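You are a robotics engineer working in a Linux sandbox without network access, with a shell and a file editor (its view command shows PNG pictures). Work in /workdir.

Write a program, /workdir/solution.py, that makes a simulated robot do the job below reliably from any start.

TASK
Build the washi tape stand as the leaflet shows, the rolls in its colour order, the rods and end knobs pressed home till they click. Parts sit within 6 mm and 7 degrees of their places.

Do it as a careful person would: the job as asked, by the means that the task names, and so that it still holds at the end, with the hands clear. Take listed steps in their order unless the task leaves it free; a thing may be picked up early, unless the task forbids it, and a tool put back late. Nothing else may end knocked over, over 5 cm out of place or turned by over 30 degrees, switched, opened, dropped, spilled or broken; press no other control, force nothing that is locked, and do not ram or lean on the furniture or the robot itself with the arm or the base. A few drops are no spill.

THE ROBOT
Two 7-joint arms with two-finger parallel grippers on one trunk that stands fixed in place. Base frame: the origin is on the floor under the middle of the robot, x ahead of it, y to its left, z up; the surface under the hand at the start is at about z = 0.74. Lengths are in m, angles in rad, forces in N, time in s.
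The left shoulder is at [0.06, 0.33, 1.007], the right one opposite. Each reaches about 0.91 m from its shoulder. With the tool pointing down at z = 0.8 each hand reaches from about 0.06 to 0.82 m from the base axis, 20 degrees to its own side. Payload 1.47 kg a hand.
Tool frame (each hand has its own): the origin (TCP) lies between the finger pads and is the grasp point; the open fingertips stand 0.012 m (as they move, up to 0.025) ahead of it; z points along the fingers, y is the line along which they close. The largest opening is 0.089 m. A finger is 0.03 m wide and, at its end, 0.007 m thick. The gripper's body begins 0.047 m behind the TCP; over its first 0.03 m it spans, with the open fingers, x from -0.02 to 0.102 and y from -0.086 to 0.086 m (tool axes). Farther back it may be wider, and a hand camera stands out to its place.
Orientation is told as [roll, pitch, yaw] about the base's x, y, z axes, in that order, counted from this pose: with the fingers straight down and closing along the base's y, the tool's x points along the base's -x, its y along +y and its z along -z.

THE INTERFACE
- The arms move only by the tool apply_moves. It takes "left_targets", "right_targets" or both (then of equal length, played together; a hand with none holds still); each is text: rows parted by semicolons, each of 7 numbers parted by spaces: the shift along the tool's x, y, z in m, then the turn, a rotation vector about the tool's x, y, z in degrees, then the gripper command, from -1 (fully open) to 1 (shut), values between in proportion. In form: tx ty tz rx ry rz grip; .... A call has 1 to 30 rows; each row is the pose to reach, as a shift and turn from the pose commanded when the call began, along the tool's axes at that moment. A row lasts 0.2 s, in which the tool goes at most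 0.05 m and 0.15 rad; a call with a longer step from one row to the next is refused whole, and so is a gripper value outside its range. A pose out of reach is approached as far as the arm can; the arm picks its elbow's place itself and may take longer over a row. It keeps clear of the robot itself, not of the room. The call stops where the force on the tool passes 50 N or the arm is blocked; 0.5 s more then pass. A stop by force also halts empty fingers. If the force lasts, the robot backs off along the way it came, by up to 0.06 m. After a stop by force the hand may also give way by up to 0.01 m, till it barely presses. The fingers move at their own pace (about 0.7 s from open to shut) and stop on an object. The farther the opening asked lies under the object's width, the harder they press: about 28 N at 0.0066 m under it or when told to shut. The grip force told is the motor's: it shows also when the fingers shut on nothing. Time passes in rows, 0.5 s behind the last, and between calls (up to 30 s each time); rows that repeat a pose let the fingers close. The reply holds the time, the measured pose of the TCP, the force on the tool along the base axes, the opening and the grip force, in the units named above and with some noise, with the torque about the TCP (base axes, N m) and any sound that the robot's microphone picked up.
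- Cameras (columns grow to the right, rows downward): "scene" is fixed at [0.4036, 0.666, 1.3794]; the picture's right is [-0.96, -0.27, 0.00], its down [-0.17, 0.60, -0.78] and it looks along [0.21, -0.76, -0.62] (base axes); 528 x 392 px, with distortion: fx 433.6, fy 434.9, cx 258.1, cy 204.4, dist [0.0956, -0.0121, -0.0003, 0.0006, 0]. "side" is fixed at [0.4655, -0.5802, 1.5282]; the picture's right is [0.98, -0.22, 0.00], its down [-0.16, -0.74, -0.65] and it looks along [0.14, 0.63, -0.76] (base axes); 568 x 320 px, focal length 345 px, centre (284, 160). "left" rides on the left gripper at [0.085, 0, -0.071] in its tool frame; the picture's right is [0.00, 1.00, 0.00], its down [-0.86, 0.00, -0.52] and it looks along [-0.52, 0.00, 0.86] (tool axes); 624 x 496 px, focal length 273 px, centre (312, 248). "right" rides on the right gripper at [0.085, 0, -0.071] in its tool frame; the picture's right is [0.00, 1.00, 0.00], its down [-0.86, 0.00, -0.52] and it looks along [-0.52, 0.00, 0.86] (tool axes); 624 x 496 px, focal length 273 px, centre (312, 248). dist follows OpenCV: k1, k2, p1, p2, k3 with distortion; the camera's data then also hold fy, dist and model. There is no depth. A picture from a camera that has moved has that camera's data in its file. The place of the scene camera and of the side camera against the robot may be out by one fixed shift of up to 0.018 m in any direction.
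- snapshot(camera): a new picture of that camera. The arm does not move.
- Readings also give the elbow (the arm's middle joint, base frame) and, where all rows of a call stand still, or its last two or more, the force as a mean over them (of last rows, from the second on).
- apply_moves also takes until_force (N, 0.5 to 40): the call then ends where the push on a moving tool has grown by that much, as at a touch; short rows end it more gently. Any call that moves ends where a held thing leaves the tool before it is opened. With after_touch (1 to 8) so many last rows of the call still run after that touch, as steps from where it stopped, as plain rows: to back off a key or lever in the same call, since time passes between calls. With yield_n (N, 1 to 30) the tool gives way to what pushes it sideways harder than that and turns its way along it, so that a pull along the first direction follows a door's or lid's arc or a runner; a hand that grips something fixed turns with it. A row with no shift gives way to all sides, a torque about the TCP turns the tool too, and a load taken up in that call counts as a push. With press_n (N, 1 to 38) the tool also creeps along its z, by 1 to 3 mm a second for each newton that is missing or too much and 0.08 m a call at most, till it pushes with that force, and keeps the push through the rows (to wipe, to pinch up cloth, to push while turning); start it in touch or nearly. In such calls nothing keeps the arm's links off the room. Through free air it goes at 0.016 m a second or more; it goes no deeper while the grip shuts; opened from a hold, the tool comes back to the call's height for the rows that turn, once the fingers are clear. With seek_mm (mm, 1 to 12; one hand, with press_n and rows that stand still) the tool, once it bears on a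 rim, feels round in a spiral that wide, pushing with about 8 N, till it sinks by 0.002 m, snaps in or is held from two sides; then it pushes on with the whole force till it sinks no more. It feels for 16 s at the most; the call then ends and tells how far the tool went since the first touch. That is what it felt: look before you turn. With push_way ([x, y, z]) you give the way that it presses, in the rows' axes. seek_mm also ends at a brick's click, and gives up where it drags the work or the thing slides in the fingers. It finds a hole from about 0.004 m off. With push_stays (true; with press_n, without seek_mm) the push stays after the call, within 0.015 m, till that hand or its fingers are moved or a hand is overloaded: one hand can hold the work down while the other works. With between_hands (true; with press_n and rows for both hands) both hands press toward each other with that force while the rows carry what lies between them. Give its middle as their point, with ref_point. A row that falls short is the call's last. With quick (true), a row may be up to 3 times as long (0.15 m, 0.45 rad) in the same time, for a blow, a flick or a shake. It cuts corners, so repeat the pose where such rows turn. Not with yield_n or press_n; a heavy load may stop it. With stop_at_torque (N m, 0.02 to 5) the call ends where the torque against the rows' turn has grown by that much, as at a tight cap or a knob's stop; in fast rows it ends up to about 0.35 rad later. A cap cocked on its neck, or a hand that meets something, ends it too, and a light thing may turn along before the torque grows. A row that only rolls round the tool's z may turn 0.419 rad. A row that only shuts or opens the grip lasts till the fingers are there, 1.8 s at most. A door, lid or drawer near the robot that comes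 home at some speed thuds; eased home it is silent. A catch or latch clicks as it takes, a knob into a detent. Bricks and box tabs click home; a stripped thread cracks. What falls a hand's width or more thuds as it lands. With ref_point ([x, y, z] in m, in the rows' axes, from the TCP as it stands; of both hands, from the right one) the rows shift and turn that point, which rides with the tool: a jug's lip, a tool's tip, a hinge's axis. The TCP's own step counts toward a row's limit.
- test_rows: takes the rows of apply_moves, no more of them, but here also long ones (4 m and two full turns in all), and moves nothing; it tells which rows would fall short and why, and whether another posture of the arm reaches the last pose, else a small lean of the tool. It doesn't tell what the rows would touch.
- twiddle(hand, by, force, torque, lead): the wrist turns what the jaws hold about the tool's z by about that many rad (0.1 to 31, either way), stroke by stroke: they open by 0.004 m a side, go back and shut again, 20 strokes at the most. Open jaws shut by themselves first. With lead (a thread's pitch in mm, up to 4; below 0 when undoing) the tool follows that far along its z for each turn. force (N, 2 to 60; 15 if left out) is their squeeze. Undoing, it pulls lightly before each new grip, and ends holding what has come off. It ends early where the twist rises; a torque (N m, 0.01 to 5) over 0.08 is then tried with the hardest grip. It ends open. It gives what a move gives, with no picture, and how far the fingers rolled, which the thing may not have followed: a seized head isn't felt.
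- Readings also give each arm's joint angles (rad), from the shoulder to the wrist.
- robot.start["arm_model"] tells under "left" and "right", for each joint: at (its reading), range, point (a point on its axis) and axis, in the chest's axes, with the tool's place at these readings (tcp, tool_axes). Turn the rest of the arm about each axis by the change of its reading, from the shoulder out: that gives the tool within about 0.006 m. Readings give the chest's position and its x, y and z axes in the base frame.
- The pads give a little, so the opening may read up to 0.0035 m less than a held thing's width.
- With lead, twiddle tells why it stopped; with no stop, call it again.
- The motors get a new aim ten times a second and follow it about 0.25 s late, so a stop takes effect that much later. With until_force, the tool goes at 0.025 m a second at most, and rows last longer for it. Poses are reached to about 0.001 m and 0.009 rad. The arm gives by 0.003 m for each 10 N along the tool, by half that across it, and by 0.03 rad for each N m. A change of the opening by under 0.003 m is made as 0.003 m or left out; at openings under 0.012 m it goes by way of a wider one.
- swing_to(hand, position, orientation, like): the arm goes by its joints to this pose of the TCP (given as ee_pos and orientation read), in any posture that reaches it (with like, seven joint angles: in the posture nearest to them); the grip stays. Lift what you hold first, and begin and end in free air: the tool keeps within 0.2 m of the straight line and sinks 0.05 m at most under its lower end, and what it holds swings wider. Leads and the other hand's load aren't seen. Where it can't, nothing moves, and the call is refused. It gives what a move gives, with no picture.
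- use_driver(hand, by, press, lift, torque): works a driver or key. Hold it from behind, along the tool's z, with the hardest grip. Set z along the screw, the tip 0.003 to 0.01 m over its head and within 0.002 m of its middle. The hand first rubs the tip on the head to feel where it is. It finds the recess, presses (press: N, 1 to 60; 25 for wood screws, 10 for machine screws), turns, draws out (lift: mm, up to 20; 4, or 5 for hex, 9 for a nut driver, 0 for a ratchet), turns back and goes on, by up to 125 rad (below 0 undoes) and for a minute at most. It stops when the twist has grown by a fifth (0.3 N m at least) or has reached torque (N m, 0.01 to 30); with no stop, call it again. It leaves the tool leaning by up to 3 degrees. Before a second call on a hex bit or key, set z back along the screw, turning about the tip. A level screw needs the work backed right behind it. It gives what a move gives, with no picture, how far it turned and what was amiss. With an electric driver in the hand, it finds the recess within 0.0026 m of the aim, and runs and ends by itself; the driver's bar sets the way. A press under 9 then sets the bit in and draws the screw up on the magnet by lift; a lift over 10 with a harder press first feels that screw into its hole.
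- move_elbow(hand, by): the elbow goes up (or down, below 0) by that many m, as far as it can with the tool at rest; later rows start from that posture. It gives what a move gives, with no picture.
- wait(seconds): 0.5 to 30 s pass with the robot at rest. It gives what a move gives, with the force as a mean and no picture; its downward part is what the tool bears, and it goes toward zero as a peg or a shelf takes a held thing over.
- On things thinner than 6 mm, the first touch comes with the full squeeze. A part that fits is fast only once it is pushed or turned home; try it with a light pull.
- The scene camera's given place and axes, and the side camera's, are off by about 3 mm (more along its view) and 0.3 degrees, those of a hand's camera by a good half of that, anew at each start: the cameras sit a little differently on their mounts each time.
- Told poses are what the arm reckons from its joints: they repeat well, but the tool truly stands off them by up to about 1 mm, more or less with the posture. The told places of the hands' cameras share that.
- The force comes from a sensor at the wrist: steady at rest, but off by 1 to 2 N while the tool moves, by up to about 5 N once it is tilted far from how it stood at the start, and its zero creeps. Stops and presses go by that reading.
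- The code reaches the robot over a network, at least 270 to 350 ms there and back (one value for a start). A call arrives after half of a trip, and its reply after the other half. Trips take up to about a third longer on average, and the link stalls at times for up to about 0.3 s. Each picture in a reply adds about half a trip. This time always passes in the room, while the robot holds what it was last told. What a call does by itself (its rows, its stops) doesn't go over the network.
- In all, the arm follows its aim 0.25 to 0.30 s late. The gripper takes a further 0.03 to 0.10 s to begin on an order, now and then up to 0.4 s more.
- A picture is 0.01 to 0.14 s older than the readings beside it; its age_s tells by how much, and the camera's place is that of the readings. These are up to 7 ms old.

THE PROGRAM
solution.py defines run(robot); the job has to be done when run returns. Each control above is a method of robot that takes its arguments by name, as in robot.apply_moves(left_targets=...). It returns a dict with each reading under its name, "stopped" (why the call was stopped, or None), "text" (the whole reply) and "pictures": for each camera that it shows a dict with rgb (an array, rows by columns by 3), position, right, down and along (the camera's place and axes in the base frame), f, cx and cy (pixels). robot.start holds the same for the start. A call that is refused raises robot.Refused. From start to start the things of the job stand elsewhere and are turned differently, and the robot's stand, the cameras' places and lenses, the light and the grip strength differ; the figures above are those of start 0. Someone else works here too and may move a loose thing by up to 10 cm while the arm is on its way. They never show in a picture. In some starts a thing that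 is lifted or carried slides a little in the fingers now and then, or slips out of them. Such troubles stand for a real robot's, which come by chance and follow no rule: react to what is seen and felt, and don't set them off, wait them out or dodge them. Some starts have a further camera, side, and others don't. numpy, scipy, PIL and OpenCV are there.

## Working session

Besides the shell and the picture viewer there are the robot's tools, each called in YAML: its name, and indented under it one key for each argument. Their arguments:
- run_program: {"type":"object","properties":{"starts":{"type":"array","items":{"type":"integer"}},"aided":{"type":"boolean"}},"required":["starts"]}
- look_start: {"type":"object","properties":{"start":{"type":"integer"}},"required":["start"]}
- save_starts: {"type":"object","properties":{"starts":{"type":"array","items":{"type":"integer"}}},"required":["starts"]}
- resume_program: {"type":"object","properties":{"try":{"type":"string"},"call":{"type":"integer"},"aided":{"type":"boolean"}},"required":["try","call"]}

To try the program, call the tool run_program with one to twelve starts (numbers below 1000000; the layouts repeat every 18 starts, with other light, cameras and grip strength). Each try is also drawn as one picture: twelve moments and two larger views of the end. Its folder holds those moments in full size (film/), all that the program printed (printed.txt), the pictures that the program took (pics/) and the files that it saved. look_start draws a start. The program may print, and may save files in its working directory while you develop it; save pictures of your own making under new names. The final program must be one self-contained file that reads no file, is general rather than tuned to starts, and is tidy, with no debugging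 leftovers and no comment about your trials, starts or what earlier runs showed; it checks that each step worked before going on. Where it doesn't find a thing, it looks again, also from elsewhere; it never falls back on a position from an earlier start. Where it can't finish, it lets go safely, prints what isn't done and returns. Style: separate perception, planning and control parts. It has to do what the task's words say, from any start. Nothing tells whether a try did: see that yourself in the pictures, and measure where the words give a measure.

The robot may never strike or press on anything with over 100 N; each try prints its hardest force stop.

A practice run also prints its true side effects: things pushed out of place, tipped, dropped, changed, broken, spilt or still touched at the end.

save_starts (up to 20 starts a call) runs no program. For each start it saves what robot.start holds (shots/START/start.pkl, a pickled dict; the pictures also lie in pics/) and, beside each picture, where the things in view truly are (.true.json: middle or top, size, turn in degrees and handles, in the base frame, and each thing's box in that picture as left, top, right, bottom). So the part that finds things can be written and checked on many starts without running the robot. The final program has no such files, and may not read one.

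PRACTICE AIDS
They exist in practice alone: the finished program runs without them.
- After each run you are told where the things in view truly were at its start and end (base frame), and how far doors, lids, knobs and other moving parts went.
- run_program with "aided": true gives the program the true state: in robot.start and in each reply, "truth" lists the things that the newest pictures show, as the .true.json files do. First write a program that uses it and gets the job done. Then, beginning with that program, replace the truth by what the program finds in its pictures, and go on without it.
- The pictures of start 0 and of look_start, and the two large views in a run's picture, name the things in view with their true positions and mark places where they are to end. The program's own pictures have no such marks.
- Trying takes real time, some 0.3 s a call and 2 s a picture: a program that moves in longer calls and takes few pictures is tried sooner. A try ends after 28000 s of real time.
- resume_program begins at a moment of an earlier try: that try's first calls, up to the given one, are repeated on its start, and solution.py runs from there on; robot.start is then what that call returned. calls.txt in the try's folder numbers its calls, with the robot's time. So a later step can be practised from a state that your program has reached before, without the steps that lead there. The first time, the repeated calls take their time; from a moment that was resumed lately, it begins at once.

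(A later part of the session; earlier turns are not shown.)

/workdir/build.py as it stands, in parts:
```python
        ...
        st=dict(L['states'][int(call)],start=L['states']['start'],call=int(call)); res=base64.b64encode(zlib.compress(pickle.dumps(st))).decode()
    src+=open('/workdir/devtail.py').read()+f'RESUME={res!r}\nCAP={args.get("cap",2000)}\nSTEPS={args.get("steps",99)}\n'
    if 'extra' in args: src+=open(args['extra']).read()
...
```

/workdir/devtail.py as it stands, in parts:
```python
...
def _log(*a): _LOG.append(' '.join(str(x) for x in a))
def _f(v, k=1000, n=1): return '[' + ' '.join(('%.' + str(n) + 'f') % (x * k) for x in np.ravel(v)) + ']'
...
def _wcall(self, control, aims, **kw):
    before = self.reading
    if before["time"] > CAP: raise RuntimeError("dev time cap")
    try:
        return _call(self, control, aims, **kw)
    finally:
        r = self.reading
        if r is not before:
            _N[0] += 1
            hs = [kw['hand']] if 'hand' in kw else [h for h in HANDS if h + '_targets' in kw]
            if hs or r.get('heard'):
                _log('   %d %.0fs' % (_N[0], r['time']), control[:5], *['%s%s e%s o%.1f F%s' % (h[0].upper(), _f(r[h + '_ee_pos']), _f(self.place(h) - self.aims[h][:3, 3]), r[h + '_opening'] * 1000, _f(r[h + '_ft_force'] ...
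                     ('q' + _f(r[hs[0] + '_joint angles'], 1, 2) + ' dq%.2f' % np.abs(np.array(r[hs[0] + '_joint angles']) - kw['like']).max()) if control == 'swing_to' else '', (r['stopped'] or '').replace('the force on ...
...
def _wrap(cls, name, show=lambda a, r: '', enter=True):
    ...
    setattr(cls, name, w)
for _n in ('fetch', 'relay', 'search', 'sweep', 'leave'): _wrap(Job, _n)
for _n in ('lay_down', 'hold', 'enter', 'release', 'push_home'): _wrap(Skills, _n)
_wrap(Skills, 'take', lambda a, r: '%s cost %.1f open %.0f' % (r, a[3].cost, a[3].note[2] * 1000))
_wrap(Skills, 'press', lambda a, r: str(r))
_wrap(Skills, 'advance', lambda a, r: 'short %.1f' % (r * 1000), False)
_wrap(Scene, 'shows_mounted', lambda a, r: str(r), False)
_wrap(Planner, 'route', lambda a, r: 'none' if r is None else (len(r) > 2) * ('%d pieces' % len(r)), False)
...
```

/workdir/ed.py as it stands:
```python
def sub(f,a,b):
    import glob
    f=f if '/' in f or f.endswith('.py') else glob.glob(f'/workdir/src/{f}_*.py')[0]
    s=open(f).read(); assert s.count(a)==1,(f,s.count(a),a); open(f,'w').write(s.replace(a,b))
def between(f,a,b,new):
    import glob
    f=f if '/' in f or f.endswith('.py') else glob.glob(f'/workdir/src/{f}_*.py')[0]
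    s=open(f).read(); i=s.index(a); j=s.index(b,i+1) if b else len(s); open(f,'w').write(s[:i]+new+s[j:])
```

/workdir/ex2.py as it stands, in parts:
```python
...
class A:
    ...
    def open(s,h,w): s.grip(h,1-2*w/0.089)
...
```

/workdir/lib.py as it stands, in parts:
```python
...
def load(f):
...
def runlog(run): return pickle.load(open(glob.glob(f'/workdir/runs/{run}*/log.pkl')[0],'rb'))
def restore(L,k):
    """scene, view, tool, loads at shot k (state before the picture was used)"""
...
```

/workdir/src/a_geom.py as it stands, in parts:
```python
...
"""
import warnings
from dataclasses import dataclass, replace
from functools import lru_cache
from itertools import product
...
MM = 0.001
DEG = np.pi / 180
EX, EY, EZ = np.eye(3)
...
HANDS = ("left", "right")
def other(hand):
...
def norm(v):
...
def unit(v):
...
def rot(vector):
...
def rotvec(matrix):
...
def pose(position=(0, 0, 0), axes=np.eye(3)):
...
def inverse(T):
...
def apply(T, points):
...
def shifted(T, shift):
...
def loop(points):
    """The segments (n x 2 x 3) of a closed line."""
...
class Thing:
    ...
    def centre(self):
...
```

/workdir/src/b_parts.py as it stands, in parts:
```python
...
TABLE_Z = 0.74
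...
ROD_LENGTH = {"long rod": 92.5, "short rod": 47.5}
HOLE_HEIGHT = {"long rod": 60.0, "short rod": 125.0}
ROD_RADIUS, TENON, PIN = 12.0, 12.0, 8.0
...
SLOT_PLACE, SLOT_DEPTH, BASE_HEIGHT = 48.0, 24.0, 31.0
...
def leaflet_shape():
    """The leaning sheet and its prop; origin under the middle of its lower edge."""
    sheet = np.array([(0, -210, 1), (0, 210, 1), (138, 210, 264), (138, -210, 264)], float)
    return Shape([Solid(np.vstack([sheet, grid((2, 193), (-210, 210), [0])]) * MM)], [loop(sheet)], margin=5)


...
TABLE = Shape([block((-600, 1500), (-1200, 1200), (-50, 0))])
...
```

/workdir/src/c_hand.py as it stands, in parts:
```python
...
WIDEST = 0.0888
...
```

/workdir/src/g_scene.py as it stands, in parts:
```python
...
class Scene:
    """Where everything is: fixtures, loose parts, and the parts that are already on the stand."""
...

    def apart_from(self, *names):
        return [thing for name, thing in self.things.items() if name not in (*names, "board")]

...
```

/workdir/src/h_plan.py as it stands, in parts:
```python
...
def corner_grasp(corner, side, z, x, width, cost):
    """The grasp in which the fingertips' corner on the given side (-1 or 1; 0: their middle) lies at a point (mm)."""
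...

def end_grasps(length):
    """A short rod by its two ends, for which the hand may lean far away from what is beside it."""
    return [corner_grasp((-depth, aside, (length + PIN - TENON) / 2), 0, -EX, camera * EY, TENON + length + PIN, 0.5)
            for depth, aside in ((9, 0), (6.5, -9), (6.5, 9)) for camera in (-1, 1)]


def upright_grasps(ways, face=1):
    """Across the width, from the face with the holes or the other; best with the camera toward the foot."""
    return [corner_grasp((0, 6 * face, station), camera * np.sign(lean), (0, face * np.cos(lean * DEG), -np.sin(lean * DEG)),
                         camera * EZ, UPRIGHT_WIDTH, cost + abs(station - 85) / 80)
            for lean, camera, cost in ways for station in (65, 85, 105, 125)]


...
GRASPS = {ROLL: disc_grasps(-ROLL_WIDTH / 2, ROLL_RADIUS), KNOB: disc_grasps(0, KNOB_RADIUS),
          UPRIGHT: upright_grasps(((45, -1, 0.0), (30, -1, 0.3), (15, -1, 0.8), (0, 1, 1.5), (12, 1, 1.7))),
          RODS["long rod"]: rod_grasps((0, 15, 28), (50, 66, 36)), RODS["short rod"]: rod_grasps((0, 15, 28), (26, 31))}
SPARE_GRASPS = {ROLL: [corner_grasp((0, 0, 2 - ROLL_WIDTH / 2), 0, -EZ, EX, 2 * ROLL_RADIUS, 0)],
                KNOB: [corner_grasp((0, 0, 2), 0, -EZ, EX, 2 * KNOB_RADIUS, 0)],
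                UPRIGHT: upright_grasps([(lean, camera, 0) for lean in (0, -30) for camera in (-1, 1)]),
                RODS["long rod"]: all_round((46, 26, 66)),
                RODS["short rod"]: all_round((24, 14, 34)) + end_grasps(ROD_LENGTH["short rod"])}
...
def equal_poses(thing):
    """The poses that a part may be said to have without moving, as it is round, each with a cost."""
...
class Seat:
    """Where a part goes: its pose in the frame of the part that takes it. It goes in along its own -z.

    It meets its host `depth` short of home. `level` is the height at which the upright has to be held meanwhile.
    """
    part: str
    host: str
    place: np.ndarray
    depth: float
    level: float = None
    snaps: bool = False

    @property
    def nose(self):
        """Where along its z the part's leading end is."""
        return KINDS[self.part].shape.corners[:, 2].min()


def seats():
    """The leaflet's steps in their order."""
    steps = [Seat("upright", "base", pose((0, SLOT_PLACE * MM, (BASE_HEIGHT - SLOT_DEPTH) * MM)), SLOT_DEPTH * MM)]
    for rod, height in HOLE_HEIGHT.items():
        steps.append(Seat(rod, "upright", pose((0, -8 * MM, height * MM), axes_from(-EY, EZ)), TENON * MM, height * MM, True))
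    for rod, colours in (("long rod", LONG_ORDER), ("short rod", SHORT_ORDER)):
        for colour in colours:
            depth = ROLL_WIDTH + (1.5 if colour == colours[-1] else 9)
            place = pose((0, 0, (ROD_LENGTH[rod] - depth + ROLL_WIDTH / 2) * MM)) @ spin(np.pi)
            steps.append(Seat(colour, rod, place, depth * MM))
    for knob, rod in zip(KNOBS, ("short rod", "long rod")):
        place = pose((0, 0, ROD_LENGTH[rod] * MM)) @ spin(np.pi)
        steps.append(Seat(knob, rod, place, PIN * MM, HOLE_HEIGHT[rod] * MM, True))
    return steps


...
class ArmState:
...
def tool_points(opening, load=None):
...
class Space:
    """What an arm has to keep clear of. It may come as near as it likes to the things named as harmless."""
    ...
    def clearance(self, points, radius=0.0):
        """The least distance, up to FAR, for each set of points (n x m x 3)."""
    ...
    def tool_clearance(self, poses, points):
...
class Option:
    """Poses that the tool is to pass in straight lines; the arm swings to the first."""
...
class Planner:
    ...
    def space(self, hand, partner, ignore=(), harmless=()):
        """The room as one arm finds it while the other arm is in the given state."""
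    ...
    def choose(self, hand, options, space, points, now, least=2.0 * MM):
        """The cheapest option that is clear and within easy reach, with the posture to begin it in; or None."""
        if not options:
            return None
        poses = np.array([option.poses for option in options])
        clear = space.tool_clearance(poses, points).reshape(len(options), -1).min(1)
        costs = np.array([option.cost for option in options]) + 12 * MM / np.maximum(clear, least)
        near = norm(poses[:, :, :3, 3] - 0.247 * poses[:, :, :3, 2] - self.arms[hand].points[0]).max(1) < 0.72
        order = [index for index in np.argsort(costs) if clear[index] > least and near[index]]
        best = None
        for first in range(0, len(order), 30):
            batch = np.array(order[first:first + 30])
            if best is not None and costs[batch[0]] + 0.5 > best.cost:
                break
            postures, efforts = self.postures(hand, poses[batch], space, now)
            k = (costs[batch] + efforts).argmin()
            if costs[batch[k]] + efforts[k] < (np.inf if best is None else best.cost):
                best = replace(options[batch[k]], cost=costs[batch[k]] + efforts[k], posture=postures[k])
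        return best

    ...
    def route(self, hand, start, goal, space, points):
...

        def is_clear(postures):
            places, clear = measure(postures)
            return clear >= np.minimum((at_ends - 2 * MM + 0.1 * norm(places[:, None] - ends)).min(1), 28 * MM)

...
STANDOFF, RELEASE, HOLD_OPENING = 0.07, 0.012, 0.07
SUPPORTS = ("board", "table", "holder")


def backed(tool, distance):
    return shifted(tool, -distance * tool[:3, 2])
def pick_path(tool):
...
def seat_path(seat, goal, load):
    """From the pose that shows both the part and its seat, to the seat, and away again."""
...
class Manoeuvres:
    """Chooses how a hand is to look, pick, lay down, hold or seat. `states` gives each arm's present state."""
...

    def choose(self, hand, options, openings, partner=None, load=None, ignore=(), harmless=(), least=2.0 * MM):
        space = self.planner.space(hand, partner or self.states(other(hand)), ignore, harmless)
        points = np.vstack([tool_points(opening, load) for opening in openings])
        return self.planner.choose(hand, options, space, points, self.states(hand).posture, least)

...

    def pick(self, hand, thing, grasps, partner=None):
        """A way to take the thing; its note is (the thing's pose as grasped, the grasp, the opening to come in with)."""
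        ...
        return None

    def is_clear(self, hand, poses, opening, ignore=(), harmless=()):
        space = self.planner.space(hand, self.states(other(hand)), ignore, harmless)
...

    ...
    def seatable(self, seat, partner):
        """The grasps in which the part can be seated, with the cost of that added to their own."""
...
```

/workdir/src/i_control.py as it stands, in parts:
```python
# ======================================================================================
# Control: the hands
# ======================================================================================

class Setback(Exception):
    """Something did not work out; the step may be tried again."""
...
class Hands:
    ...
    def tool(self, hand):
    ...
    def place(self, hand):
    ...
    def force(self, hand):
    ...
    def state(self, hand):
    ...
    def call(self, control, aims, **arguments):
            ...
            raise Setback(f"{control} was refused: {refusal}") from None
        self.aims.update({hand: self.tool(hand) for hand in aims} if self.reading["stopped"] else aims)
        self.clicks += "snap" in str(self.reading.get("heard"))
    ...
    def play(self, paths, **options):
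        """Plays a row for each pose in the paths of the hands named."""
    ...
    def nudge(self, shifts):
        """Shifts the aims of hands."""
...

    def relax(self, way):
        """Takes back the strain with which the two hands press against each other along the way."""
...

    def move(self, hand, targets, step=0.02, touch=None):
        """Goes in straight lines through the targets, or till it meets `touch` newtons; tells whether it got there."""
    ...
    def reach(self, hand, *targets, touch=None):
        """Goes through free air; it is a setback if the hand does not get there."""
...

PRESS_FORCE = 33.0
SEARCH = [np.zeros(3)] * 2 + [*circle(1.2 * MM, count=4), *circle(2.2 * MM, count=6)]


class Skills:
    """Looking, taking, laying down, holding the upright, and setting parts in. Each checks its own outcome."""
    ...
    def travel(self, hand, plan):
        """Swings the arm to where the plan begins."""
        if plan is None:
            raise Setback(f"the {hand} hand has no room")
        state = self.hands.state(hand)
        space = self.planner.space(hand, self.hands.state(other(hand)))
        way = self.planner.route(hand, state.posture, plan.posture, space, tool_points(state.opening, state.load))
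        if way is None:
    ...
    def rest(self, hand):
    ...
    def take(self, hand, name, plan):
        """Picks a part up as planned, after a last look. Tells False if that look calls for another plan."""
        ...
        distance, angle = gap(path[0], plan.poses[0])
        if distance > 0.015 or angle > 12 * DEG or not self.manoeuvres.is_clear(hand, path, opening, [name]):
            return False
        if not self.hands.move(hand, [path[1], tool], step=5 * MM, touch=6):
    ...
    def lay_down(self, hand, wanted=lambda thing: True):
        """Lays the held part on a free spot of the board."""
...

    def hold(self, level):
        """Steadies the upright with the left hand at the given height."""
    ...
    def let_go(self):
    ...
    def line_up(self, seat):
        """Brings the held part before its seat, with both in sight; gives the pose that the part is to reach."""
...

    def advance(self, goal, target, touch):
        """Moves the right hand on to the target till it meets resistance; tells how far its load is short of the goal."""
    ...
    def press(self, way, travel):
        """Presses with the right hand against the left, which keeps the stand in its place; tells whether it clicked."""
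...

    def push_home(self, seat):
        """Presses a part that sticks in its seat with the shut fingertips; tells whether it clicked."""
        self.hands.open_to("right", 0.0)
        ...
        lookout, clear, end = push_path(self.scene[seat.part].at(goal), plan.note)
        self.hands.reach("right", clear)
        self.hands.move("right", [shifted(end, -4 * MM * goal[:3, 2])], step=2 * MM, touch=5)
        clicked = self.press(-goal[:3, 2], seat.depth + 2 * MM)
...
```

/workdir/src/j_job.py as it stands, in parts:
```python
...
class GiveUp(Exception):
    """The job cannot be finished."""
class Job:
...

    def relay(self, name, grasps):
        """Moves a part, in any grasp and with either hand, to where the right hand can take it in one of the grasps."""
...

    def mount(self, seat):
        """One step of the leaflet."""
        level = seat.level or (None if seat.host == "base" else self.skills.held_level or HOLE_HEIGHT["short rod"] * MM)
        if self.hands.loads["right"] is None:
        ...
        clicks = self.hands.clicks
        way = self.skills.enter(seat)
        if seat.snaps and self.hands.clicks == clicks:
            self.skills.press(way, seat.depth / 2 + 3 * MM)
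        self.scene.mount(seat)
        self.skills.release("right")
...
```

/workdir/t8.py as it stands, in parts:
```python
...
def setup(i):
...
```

View /workdir/v/a.png

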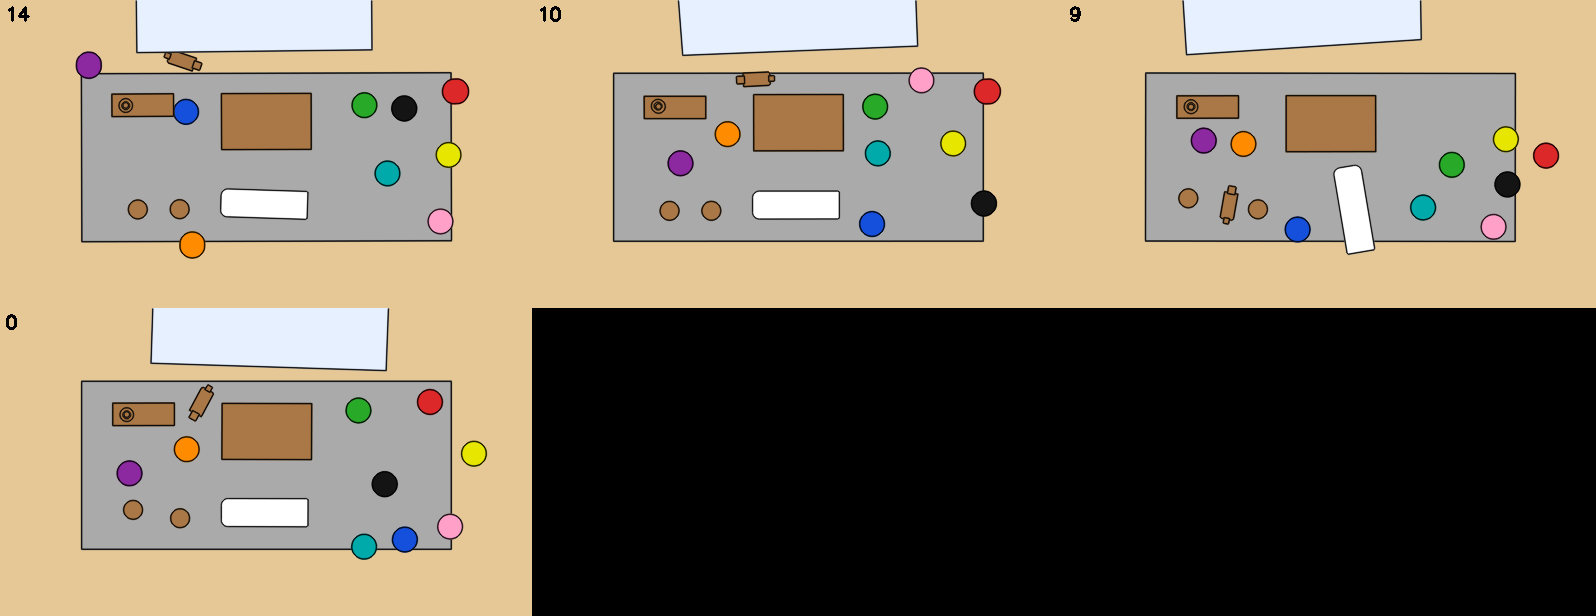

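```bash
cd /workdir && python3 - <<'E'
import pickle
for r in ('023_start10','023_start9'):
    L=pickle.load(open(f'/workdir/runs/{r}/log.pkl','rb'))
    for k,s in enumerate(L['shots'][6:12]):
        print(r,k+6,int(s['state']['reading']['time']),[(t['name'][:7],t['centre'],t['yaw']) for t in (s['truth'] or []) if t['name'] in('short rod','project board','stand base')])
E
sed -n '/MOUNT upright/,/MOUNT long/p' runs/023_start10/log.txt | cut -c1-170
```

```text
023_start10 6 42 [('short r', [0.53, 0.076, 0.761], 75.0)]
023_start10 7 46 [('short r', [0.53, 0.076, 0.761], 75.0), ('stand b', [0.45, 0.0, 0.764], -90.0), ('project', [0.39, 0.0, 0.752], -90.0)]
023_start10 8 65 [('short r', [0.53, 0.076, 0.761], 75.0), ('project', [0.39, 0.0, 0.752], -90.0), ('stand b', [0.45, 0.0, 0.764], -90.0)]
023_start10 9 81 [('short r', [0.522, 0.076, 0.761], -177.0), ('stand b', [0.45, 0.0, 0.764], -90.0), ('project', [0.39, 0.0, 0.752], -90.0)]
023_start10 10 92 [('short r', [0.522, 0.076, 0.761], -177.0), ('stand b', [0.45, 0.0, 0.764], -90.0), ('project', [0.39, 0.0, 0.752], -90.0)]
023_start10 11 110 [('short r', [0.522, 0.076, 0.761], -177.0), ('project', [0.39, 0.0, 0.752], -90.0), ('stand b', [0.45, 0.0, 0.764], -90.0)]
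023_start9 6 37 [('short r', [0.305, 0.282, 0.761], -10.0)]
023_start9 7 42 [('short r', [0.305, 0.282, 0.761], -10.0), ('stand b', [0.45, 0.1, 0.764], -90.0), ('project', [0.39, 0.1, 0.752], -90.0)]
023_start9 8 55 [('short r', [0.305, 0.282, 0.761], -10.0), ('project', [0.39, 0.1, 0.752], -90.0), ('stand b', [0.45, 0.1, 0.764], -90.0)]
023_start9 9 73 [('short r', [0.306, 0.289, 0.761], 80.0), ('stand b', [0.45, 0.1, 0.764], -90.0), ('project', [0.39, 0.1, 0.752], -90.0)]
023_start9 10 84 [('short r', [0.306, 0.289, 0.761], 80.0), ('stand b', [0.45, 0.1, 0.764], -90.0), ('project', [0.39, 0.1, 0.752], -90.0)]
023_start9 11 114 [('short r', [0.306, 0.289, 0.761], 80.0), ('project', [0.39, 0.1, 0.752], -90.0), ('stand b', [0.45, 0.1, 0.764], -90.0)]
== MOUNT upright after call 29
fetch upright
take right upright
   30 57s apply R[350.3 -99.2 938.1] e[-0.2 -0.0 -0.3] o64.0 F[-0.4 -0.5 -0.1]   
   31 61s swing R[347.4 -17.3 880.2] e[0.1 -0.0 -0.4] o64.0 F[0.1 0.0 0.3] q[1.09 0.32 -0.27 1.88 0.05 1.41 0.02] dq0.09  
   32 65s swing R[305.2 65.2 827.0] e[0.2 0.1 -0.1] o64.0 F[0.0 -0.2 0.3] q[1.61 0.85 -0.62 1.44 0.06 1.66 2.56] dq0.01  
   shot 8 right
  -> find upright True [0.97] [305.3 2.5 757.0] moved[0.3 -0.2 0.0]
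   35 71s apply R[305.2 15.7 777.6] e[-0.1 0.3 0.0] o64.0 F[0.2 -0.3 0.6]   
   36 73s apply R[305.2 15.8 777.5] e[-0.1 0.4 -0.1] o50.0 F[0.2 -0.1 0.6]   
   37 75s apply R[305.3 15.0 837.7] e[0.0 -0.4 0.1] o50.0 F[0.1 -0.1 -0.2]   
  -> take right upright True cost 3.5 open 64 cpu0.7
   38 78s swing R[420.8 33.5 933.2] e[-0.3 -0.6 0.3] o50.0 F[0.0 -0.2 -1.1] q[1.25 0.32 -0.64 1.80 0.45 1.26 1.93] dq0.03  
   39 80s swing R[449.5 28.6 900.2] e[0.1 -0.1 -0.1] o50.0 F[-0.3 0.0 -0.5] q[1.09 0.14 -0.54 2.25 1.29 0.75 1.13] dq0.03  
enter upright
   shot 9 right
  -> load upright tries 1 best 0.86 d[0.0 -0.0 0.5] t[0.1 0.6 0.1]
  -> measure_stand stand d[0.3 0.1 0.2] t[-0.0 -0.0 -0.5] s0.88 n276 cpu0.0
  -> measure_seat upright base d[-0.0 0.1 0.3] t[-0.1 -0.1 -0.0] s0.89 n274 cpu0.1
   42 83s apply R[450.1 28.5 874.4] e[0.3 -0.3 -0.3] o50.0 F[0.4 0.1 -0.7]   
   43 87s apply R[449.5 29.1 846.7] e[-0.4 0.4 3.0] o50.0 F[-1.7 -1.4 6.0]   
  -> advance short 0.1 cpu0.0
release right
   44 89s apply R[449.5 29.1 846.6] e[-0.4 0.4 2.9] o62.5 F[0.1 -0.2 0.1]   
   45 91s apply R[450.0 -21.2 892.5] e[0.3 0.0 -0.3] o62.5 F[0.0 0.1 -0.1]   
   shot 10 right
  -> measure_stand stand d[-0.0 0.3 0.3] t[-0.0 -0.0 -0.0] s0.74 n467 cpu0.0
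  -> shows_mounted upright True cpu0.1
== MOUNT long rod after call 47
```

```bash
cd /workdir && export OMP_NUM_THREADS=1 && python3 ov.py 023_start10 7 8 9 10 11 14 scale=0.85 && grep "find short" runs/023_start10/log.txt runs/023_start9/log.txt | head
```

```text
runs/023_start10/log.txt:  -> find short rod True [0.64] [529.2 77.1 761.0]
runs/023_start10/log.txt:  -> find short rod True [0.46 0.43] [522.9 73.3 761.0] moved[-6.3 -3.9 0.0]
runs/023_start9/log.txt:  -> find short rod True [0.62] [304.7 282.9 761.0]
```

View /workdir/v/a.png

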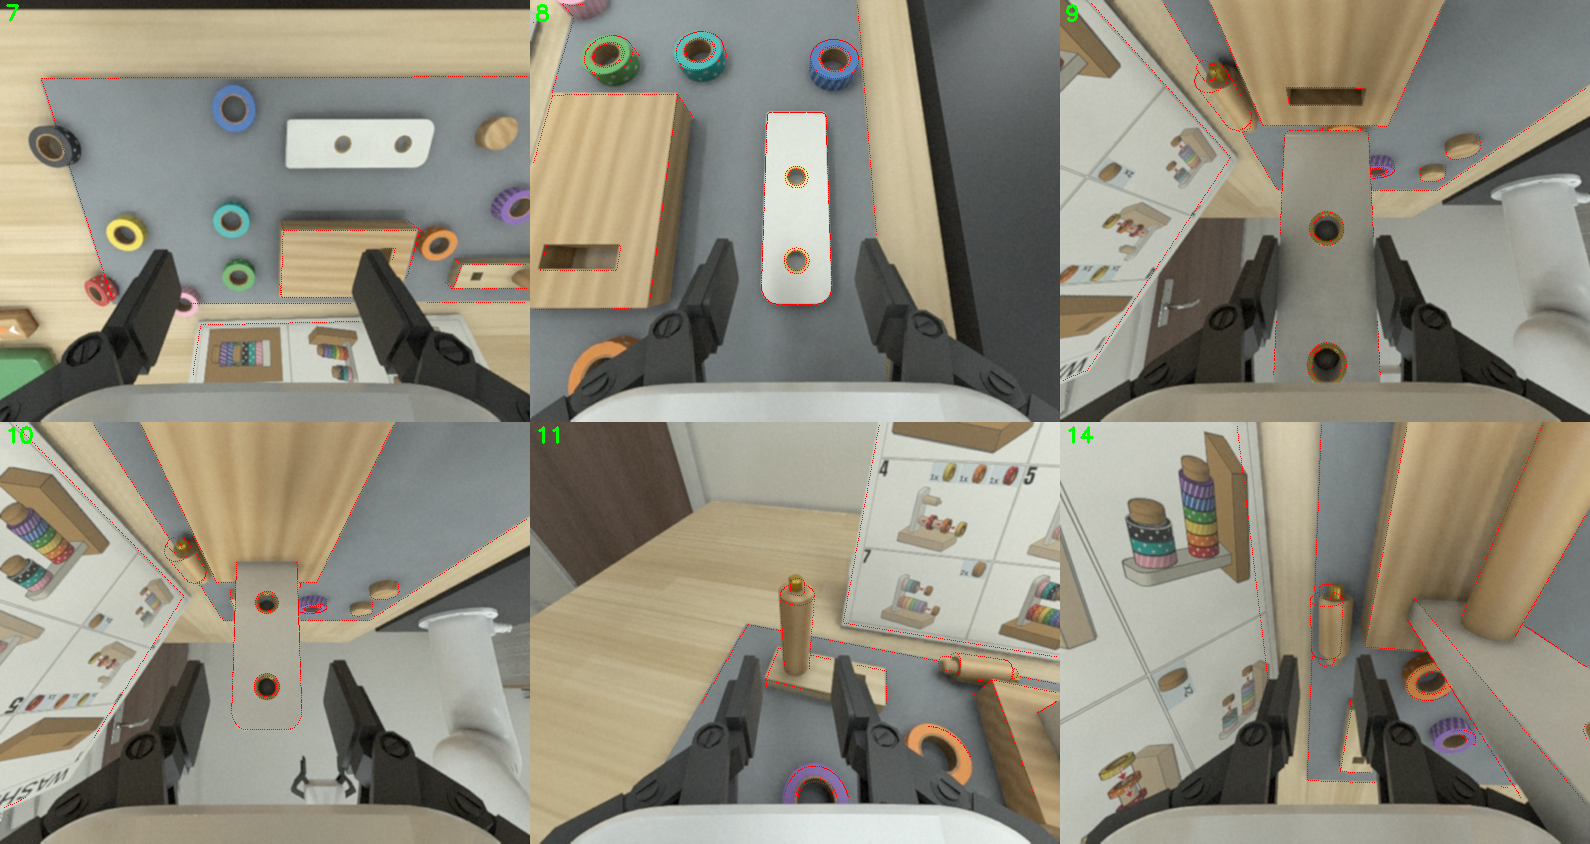

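```bash
cd /workdir && export OMP_NUM_THREADS=1 && cat > t9.py <<'E'
from t8 import *
def why(sc,n,grasps,top=6):
    t=sc[n]; print(n,'centre',t.centre.round(4),'axis',t.pose[:3,2].round(3))
    things=[x for x in sc.things.values() if x is not t]+[Thing("table", TABLE, pose((0, 0, TABLE_Z)))]
    sp={x.name:Space([x],np.zeros((0,3))) for x in things}; res=[]
    for gi,g in enumerate(grasps):
        pts=np.vstack([tool_points(g.width+0.006),tool_points(g.width)])
        for k,(T,c) in enumerate(equal_poses(t)):
            P=pick_path(T@g.tool)
            r={m:round(s.tool_clearance(P,pts).min()*1000,1) for m,s in sp.items()}
            res.append((min(v+2*(m in SUPPORTS) for m,v in r.items()),gi,k,{m:v for m,v in r.items() if v<4}))
    for r in sorted(res,key=lambda r:-r[0])[:top]: print('  ',r)
if __name__=='__main__':
    L=ROD_LENGTH['short rod']
    G=[corner_grasp((-depth, aside, (L + PIN - TENON) / 2), 0, -EX, camera * EY, TENON + L + PIN, 0.5) for depth in (9,6.5,4) for aside in (0,-9,9,-13,13) for camera in (-1, 1)]
    sc,pl,S,M=setup(14); why(sc,'short rod',G); print(sc['leaflet'].pose, apply(inverse(sc['leaflet'].pose),apply(sc['short rod'].pose,[(0,0,-0.012),(0,0,0),(0,0,0.0555)])))
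    Lg=runlog('023_start10'); sc,v,H,sh=restore(Lg,14); why(sc,'short rod',G)
    for n in ('upright','long rod'): del sc.things[n]
    why(sc,'short rod',G)
E
python3 t9.py
```

```text
short rod centre [0.6114 0.2495 0.7521] axis [ 0.317  0.948 -0.003]
   (np.float64(-3.8), 26, 4, {'board': np.float64(-0.7), 'leaflet': np.float64(-3.8)})
   (np.float64(-4.2), 26, 3, {'board': np.float64(-4.1), 'leaflet': np.float64(-4.2), 'table': np.float64(0.9)})
   (np.float64(-4.2), 27, 3, {'board': np.float64(-4.1), 'leaflet': np.float64(-4.2), 'table': np.float64(0.9)})
   (np.float64(-4.4), 26, 2, {'board': np.float64(-4.5), 'leaflet': np.float64(-4.4), 'table': np.float64(-5.4)})
   (np.float64(-4.4), 27, 2, {'board': np.float64(-4.5), 'leaflet': np.float64(-4.4), 'table': np.float64(-5.4)})
   (np.float64(-4.8), 6, 4, {'board': np.float64(-4.0), 'leaflet': np.float64(-4.8), 'table': np.float64(3.1)})
[[ 0.9995 -0.0115  0.0286  0.6284]
 [ 0.0116  0.9999 -0.0028  0.1217]
 [-0.0286  0.0031  0.9996  0.744 ]
 [ 0.      0.      0.      1.    ]] [[-0.0267  0.0961  0.0071]
 [-0.0228  0.1075  0.0071]
 [-0.0046  0.1599  0.0073]]
short rod centre [0.5292 0.0771 0.761 ] axis [ 0.06  -0.998 -0.   ]
   (np.float64(1.8), 9, 2, {'board': np.float64(3.4), 'leaflet': np.float64(1.8), 'base': np.float64(2.7), 'upright': np.float64(2.2)})
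   (np.float64(1.7), 17, 3, {'board': np.float64(2.5), 'upright': np.float64(1.7)})
   (np.float64(1.7), 19, 2, {'leaflet': np.float64(1.7), 'base': np.float64(3.9), 'upright': np.float64(2.3)})
   (np.float64(1.7), 27, 3, {'upright': np.float64(1.7)})
   (np.float64(1.6), 7, 3, {'board': np.float64(0.1), 'upright': np.float64(1.6)})
   (np.float64(1.6), 29, 2, {'leaflet': np.float64(1.6), 'upright': np.float64(2.3)})
short rod centre [0.5292 0.0771 0.761 ] axis [ 0.06  -0.998 -0.   ]
   (np.float64(10.2), 21, 4, {})
   (np.float64(10.2), 23, 4, {})
   (np.float64(10.2), 27, 4, {})
   (np.float64(9.8), 26, 5, {})
   (np.float64(9.8), 27, 5, {})
   (np.float64(9.7), 26, 6, {})
```

```bash
cd /workdir && export OMP_NUM_THREADS=1 && python3 - <<'E'
from ed import *
sub('b','[loop(sheet)], margin=5)','[loop(sheet)], margin=2)')
between('h','def end_grasps(length):','def upright_grasps','''def end_grasps(length):
    """A short rod by its two ends, for which the hand may lean far away from what is beside it."""
    ways = ((9, 0, 0), (6.5, 9, 0), (4, 12, 0), (5, 6, -13), (5, 6, 13))
    return [corner_grasp((-depth, side * aside, (length + PIN - TENON) / 2), 0, -EX, camera * rot(skew * DEG * EX) @ EY,
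                         TENON + length + PIN, 0.5 + (aside + abs(skew)) / 15)
            for depth, aside, skew in ways for side in ((-1, 1) if aside else (0,)) for camera in (-1, 1)]


''')
sub('h','+ 12 * MM / np.maximum(clear, least)','+ 12 * MM / (np.maximum(clear - least, 0) + abs(least))')
between('h','    def pick(self, hand, thing','    def is_clear','''    def pick(self, hand, thing, grasps, partner=None, fits=(ROOMY, NARROW)):
        """A way to take the thing; its note is (the thing's pose as grasped, the grasp, the opening to come in with)."""
        for spare, least in fits:
            plans = []
            for width in sorted({grasp.width for grasp in grasps}):
                options = [Option(cost + grasp.cost, pick_path(T @ grasp.tool), (T, grasp, width + spare))
                           for T, cost in equal_poses(thing) for grasp in grasps if grasp.width == width]
                plans.append(self.choose(hand, options, (width + spare, width), partner, None, [thing.name], SUPPORTS, least))
            if any(plans):
                return min(filter(None, plans), key=lambda plan: plan.cost)
        return None

''')
between('h','    def is_clear(self, hand, poses','    def hold(self, level)','''    def clearance(self, hand, poses, opening, name):
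        """How near the open hand comes to anything but the named part."""
        return self.planner.space(hand, self.states(other(hand)), [name]).tool_clearance(poses, tool_points(opening)).min()

''')
sub('h','SUPPORTS = ("board", "table", "holder")\n','''SUPPORTS = ("board", "table", "holder")
# How much wider than a part the fingers come in, and how near they may come to other things.
ROOMY, NARROW, BRUSHING = (14 * MM, 2 * MM), (6 * MM, 2 * MM), (5 * MM, -2 * MM)
''')
sub('i','''        if distance > 0.015 or angle > 12 * DEG or not self.manoeuvres.is_clear(hand, path, opening, [name]):
            return False''','''        clear, as_planned = (self.manoeuvres.clearance(hand, poses, opening, name) for poses in (path, plan.poses))
        if distance > 0.015 or angle > 12 * DEG or clear < np.clip(as_planned - 1 * MM, -3 * MM, -1 * MM):
            return False''')
sub('i','{hand: self.tool(hand) for hand in aims} if self.reading["stopped"] else aims','{hand: self.tool(hand) for hand in HANDS} if self.reading["stopped"] else aims')
between('i','    def relax(self, way):','    def move(self','''    def relax(self, hands, way):
        """Takes back the strain with which the hands press along the way."""
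        strains = {hand: ((self.aims[hand][:3, 3] - self.place(hand)) @ way) * way for hand in hands}
        count = int(max(map(norm, strains.values())) / (3.5 * MM)) + 1
        self.play({hand: [shifted(self.aims[hand], -k / count * strains[hand]) for k in range(1, count + 1)] for hand in hands})

''')
between('i','    def advance(self, goal','    def push_home','''    def feed(self, way, travel, step, limit, enough=np.inf):
        """Feeds the right hand along the way while the left keeps the stand in its place; both give way sideways.

        It ends after the travel, at a click, or where the push passes the limit, which is PRESS_FORCE
        once it has gone far enough. Gives how far it went.
        """
        hands, clicks = self.hands, self.hands.clicks
        working = ("right",) if self.held_level is None else HANDS
        start, zero = ({hand: read(hand) for hand in HANDS} for read in (hands.place, hands.force))
        for _ in range(30):
            moved = {hand: (hands.place(hand) - start[hand]) @ way for hand in HANDS}
            forces = {hand: hands.force(hand) - zero[hand] for hand in working}
            gone, push = moved["right"] - moved["left"], -forces["right"] @ way
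            if hands.clicks > clicks or gone > travel - 0.7 * MM or push > (limit if gone < enough else PRESS_FORCE):
                break
            steps = {"right": min(step if push < 3 else 2.5 * MM, travel - gone + 0.5 * MM), "left": -np.clip(moved["left"], 0, 3 * MM)}
            if not hands.nudge({hand: steps[hand] * way + give(forces[hand], way) for hand in working}):
                break
        if push > 2:
            hands.relax(working, way)
        return gone

    def enter(self, seat):
        """Feels the held part into its seat, and presses it home if it is one that snaps."""
        for offset in SEARCH:
            goal = self.line_up(seat) @ pose(offset)
            lookout, clear, mouth = seat_path(seat, goal, self.hands.loads["right"].pose)[:3]
            way, clicks = -goal[:3, 2], self.hands.clicks
            self.hands.reach("right", clear, shifted(mouth, -RUN_UP * way))
            if seat.snaps:
                gone = self.feed(way, RUN_UP + seat.depth + 5 * MM, 4 * MM, 11, RUN_UP + seat.hold)
            else:
                gone = self.feed(way, RUN_UP + seat.depth + 1 * MM, 6 * MM, 7)
            if gone > RUN_UP + seat.hold or self.hands.clicks > clicks:
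                return
            self.hands.move("right", [clear, lookout], step=0.01)
        raise Setback("it does not go in")

''')
between('i','''        self.hands.reach("right", clear)
        self.hands.move("right", [shifted(end''','''

# ======================================================================================
# The job''' if False else None,'''        self.hands.reach("right", clear, shifted(end, (seat.depth + RUN_UP) * goal[:3, 2]))
        self.feed(-goal[:3, 2], RUN_UP + seat.depth + 5 * MM, 4 * MM, PRESS_FORCE)
        self.hands.move("right", [clear, lookout], step=0.01)


''')
sub('i','with the shut fingertips; tells whether it clicked."""','with the shut fingertips."""')
sub('i','''PRESS_FORCE = 33.0
''','''PRESS_FORCE, RUN_UP = 33.0, 4 * MM
''')
sub('i','''class Skills:''','''def give(force, way):
    """The shift with which a hand yields to the part of a force that lies across its way."""
    aside = force - (force @ way) * way
    return unit(aside) * np.clip(norm(aside) - 0.7, 0, 4) * 0.35 * MM


class Skills:''')
sub('h','''    It meets its host `depth` short of home. `level` is the height at which the upright has to be held meanwhile.
    """
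    part: str
    host: str
    place: np.ndarray
    depth: float
''','''    It meets its host `depth` short of home, and has a sure hold once it is in by `hold`.
    `level` is the height at which the upright has to be held meanwhile.
    """
    part: str
    host: str
    place: np.ndarray
    depth: float
    hold: float
''')
sub('h','(BASE_HEIGHT - SLOT_DEPTH) * MM)), SLOT_DEPTH * MM)]','(BASE_HEIGHT - SLOT_DEPTH) * MM)), SLOT_DEPTH * MM, 20 * MM)]')
sub('h','TENON * MM, height * MM, True))','TENON * MM, 5 * MM, height * MM, True))')
sub('h','Seat(colour, rod, place, depth * MM))','Seat(colour, rod, place, depth * MM, 13 * MM))')
sub('h','PIN * MM, HOLE_HEIGHT[rod] * MM, True))','PIN * MM, 3 * MM, HOLE_HEIGHT[rod] * MM, True))')
sub('j','''        way = self.skills.enter(seat)
        if seat.snaps and self.hands.clicks == clicks:
            self.skills.press(way, seat.depth / 2 + 3 * MM)
''','''        self.skills.enter(seat)
''')
# arrange
sub('g','''    def apart_from(self''','''    def copy(self):
        scene = Scene(self.cameras)
        scene.things, scene.mounted = dict(self.things), dict(self.mounted)
        return scene

    def apart_from(self''')
between('j','    def relay(self, name','    def mount(self','''    def relay(self, name, grasps, later=None):
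        """Moves a part, in any grasp and with either hand, to where the right hand can take it in one of the grasps.

        `later` are the manoeuvres of the scene as it will be by then, if that is not as it is now.
        """
        thing, parked, later = self.scene[name], self.manoeuvres.parked, later or self.manoeuvres
        anyhow = GRASPS[thing.shape] + SPARE_GRASPS[thing.shape]
        for fit in (ROOMY, NARROW, BRUSHING):
            plans = {hand: self.manoeuvres.pick(hand, thing, anyhow, parked(other(hand)), [fit]) for hand in HANDS}
            if any(plans.values()):
                break
        else:
            raise Setback("there is no room for the fingers round it")
        hand = min(filter(plans.get, HANDS), key=lambda hand: plans[hand].cost)
        self.skills.let_go()
        self.skills.rest(other(hand))
        if self.skills.take(hand, name, plans[hand]):
            self.skills.lay_down(hand, lambda laid: later.pick("right", laid, grasps, parked("left"), [ROOMY]) is not None)
            self.skills.rest("left")

    def make_room(self):
        """Moves away the parts that lie so near the slot that they could not be taken once the upright is in it."""
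        slot = apply(self.scene["base"].pose, SLOT_PLACE * MM * EY)
        for index, seat in enumerate(self.steps):
            for _ in range(3):
                if index == 0 or seat.part not in self.scene.things or norm(self.scene[seat.part].centre - slot) > 0.14:
                    break
                later = self.manoeuvres.after(self.steps[:index])
                grasps = later.seatable(seat, later.parked("left"))
                if later.pick("right", self.scene[seat.part], grasps, later.parked("left"), [ROOMY]) is not None:
                    break
                self.relay(seat.part, grasps, later)

''')
sub('j','''        level = seat.level or (None''','''        if seat.host == "base" and not any(self.hands.loads.values()):
            self.make_room()
        level = seat.level or (None''')
sub('h','''    def choose(self, hand, options, openings, partner=None''','''    def after(self, steps):
        """The manoeuvres of the scene as it will be once the steps are done."""
        planner = copy(self.planner)
        planner.scene = self.scene.copy()
        for seat in steps:
            planner.scene.mount(seat)
        return Manoeuvres(planner, self.states)

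    def choose(self, hand, options, openings, partner=None''')
sub('a','import warnings\n','import warnings\nfrom copy import copy\n')
sub('devtail.py',"""_wrap(Skills, 'press', lambda a, r: str(r))
_wrap(Skills, 'advance', lambda a, r: 'short %.1f' % (r * 1000), False)
""","""_feed = Skills.feed
def _wfeed(self, way, travel, *a):
    p = self.hands.aims['right'][:3, 3].copy(); n = _N[0]; r = _feed(self, way, travel, *a); d = self.hands.aims['right'][:3, 3] - p
    _log('  -> feed gone %.1f of %.1f' % (r * 1000, travel * 1000), 'aside', _f(d - (d @ way) * way), 'calls', _N[0] - n); return r
Skills.feed = _wfeed
""")
sub('devtail.py',"""    finally:
        r = self.reading
        if r is not before:""","""    except Setback as e:
        if control == 'swing_to' and 'refused' in str(e):
            h = kw['hand']; st = inverse(self.aims[h]) @ aims[h]
            try: why = self.robot.test_rows(**{h + '_targets': ' '.join('%.5f' % v for v in (*st[:3, 3], *rotvec(st[:3, :3]) / DEG, self.grips[h]))})['text']
            except Exception as e2: why = repr(e2)
            _log('   REFUSED', h, 'from', _f(self.state(h).posture, 1, 3), 'to', _f(kw['like'], 1, 3), _f(kw['position']), 'other', _f(self.state(other(h)).posture, 1, 3), why[:300])
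        raise
    finally:
        r = self.reading
        if r is not before:""")
sub('devtail.py',"for _n in ('fetch', 'relay', 'search', 'sweep', 'leave')","for _n in ('fetch', 'relay', 'search', 'sweep', 'leave', 'make_room')")
E
tail -22 src/i_control.py
```

```text
                gone = self.feed(way, RUN_UP + seat.depth + 5 * MM, 4 * MM, 11, RUN_UP + seat.hold)
            else:
                gone = self.feed(way, RUN_UP + seat.depth + 1 * MM, 6 * MM, 7)
            if gone > RUN_UP + seat.hold or self.hands.clicks > clicks:
                return
            self.hands.move("right", [clear, lookout], step=0.01)
        raise Setback("it does not go in")

    def push_home(self, seat):
        """Presses a part that sticks in its seat with the shut fingertips."""
        self.hands.open_to("right", 0.0)
        plan = self.manoeuvres.push(seat.part)
        self.travel("right", plan)
        goal = self.scene.measure_seat(seat, self.look("right"))
        if goal is None:
            raise Setback("the seat does not show")
        lookout, clear, end = push_path(self.scene[seat.part].at(goal), plan.note)
        self.hands.reach("right", clear, shifted(end, (seat.depth + RUN_UP) * goal[:3, 2]))
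        self.feed(-goal[:3, 2], RUN_UP + seat.depth + 5 * MM, 4 * MM, PRESS_FORCE)
        self.hands.move("right", [clear, lookout], step=0.01)
```

```bash
cd /workdir && export OMP_NUM_THREADS=1 && python3 - <<'E'
from ed import *
sub('j','''        else:
            raise Setback("there is no room for the fingers round it")
        hand = min''','''        else:
            return False
        hand = min''')
sub('j','''            self.skills.rest("left")

    def make_room''','''            self.skills.rest("left")
        return True

    def make_room''')
sub('j','''if that is not as it is now.
''','''if that is not as it is now.
        Tells False if there is no room for the fingers round the part.
''')
sub('j','''            if plan is None:
                self.relay(name, grasps)
            elif self.skills.take("right", name, plan):
                return
''','''            if plan is None and not self.relay(name, grasps):
                raise GiveUp(f"there is no room for the fingers round the {name}")
            if plan is not None and self.skills.take("right", name, plan):
                return
''')
sub('j','''                if later.pick("right", self.scene[seat.part], grasps, later.parked("left"), [ROOMY]) is not None:
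                    break
                self.relay(seat.part, grasps, later)
''','''                easy = later.pick("right", self.scene[seat.part], grasps, later.parked("left"), [ROOMY]) is not None
                if easy or not self.relay(seat.part, grasps, later):
                    break
''')
E
cat > t10.py <<'E'
from t8 import *
for i in map(int,sys.argv[1:]):
    sc,pl,S,M=setup(i); t=sc['short rod']; t0=time.time()
    for h in HANDS: S[h]=ArmState(M.rest(h).posture,WIDEST)
    for fit in (ROOMY,NARROW,BRUSHING):
        for h in HANDS:
            p=M.pick(h,t,GRASPS[t.shape]+SPARE_GRASPS[t.shape],M.parked(other(h)),[fit])
            print(i,fit,h,p and (round(p.cost,1),p.note[1].width,round(M.clearance(h,p.poses,p.note[2],t.name)*1000,1)),'%.0f'%(time.time()-t0),flush=True)
    later=M.after(seats()[:2]); print(list(later.scene.mounted),list(sc.mounted))
E
python3 t10.py 14 && python3 build.py cap=1400
```

```text
14 (0.014, 0.002) left None 9
14 (0.014, 0.002) right None 18
14 (0.006, 0.002) left None 27
14 (0.006, 0.002) right None 36
14 (0.005, -0.002) left (np.float64(7.8), 0.0675, np.float64(-1.1)) 44
14 (0.005, -0.002) right None 53
['base', 'upright', 'long rod'] ['base']
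```

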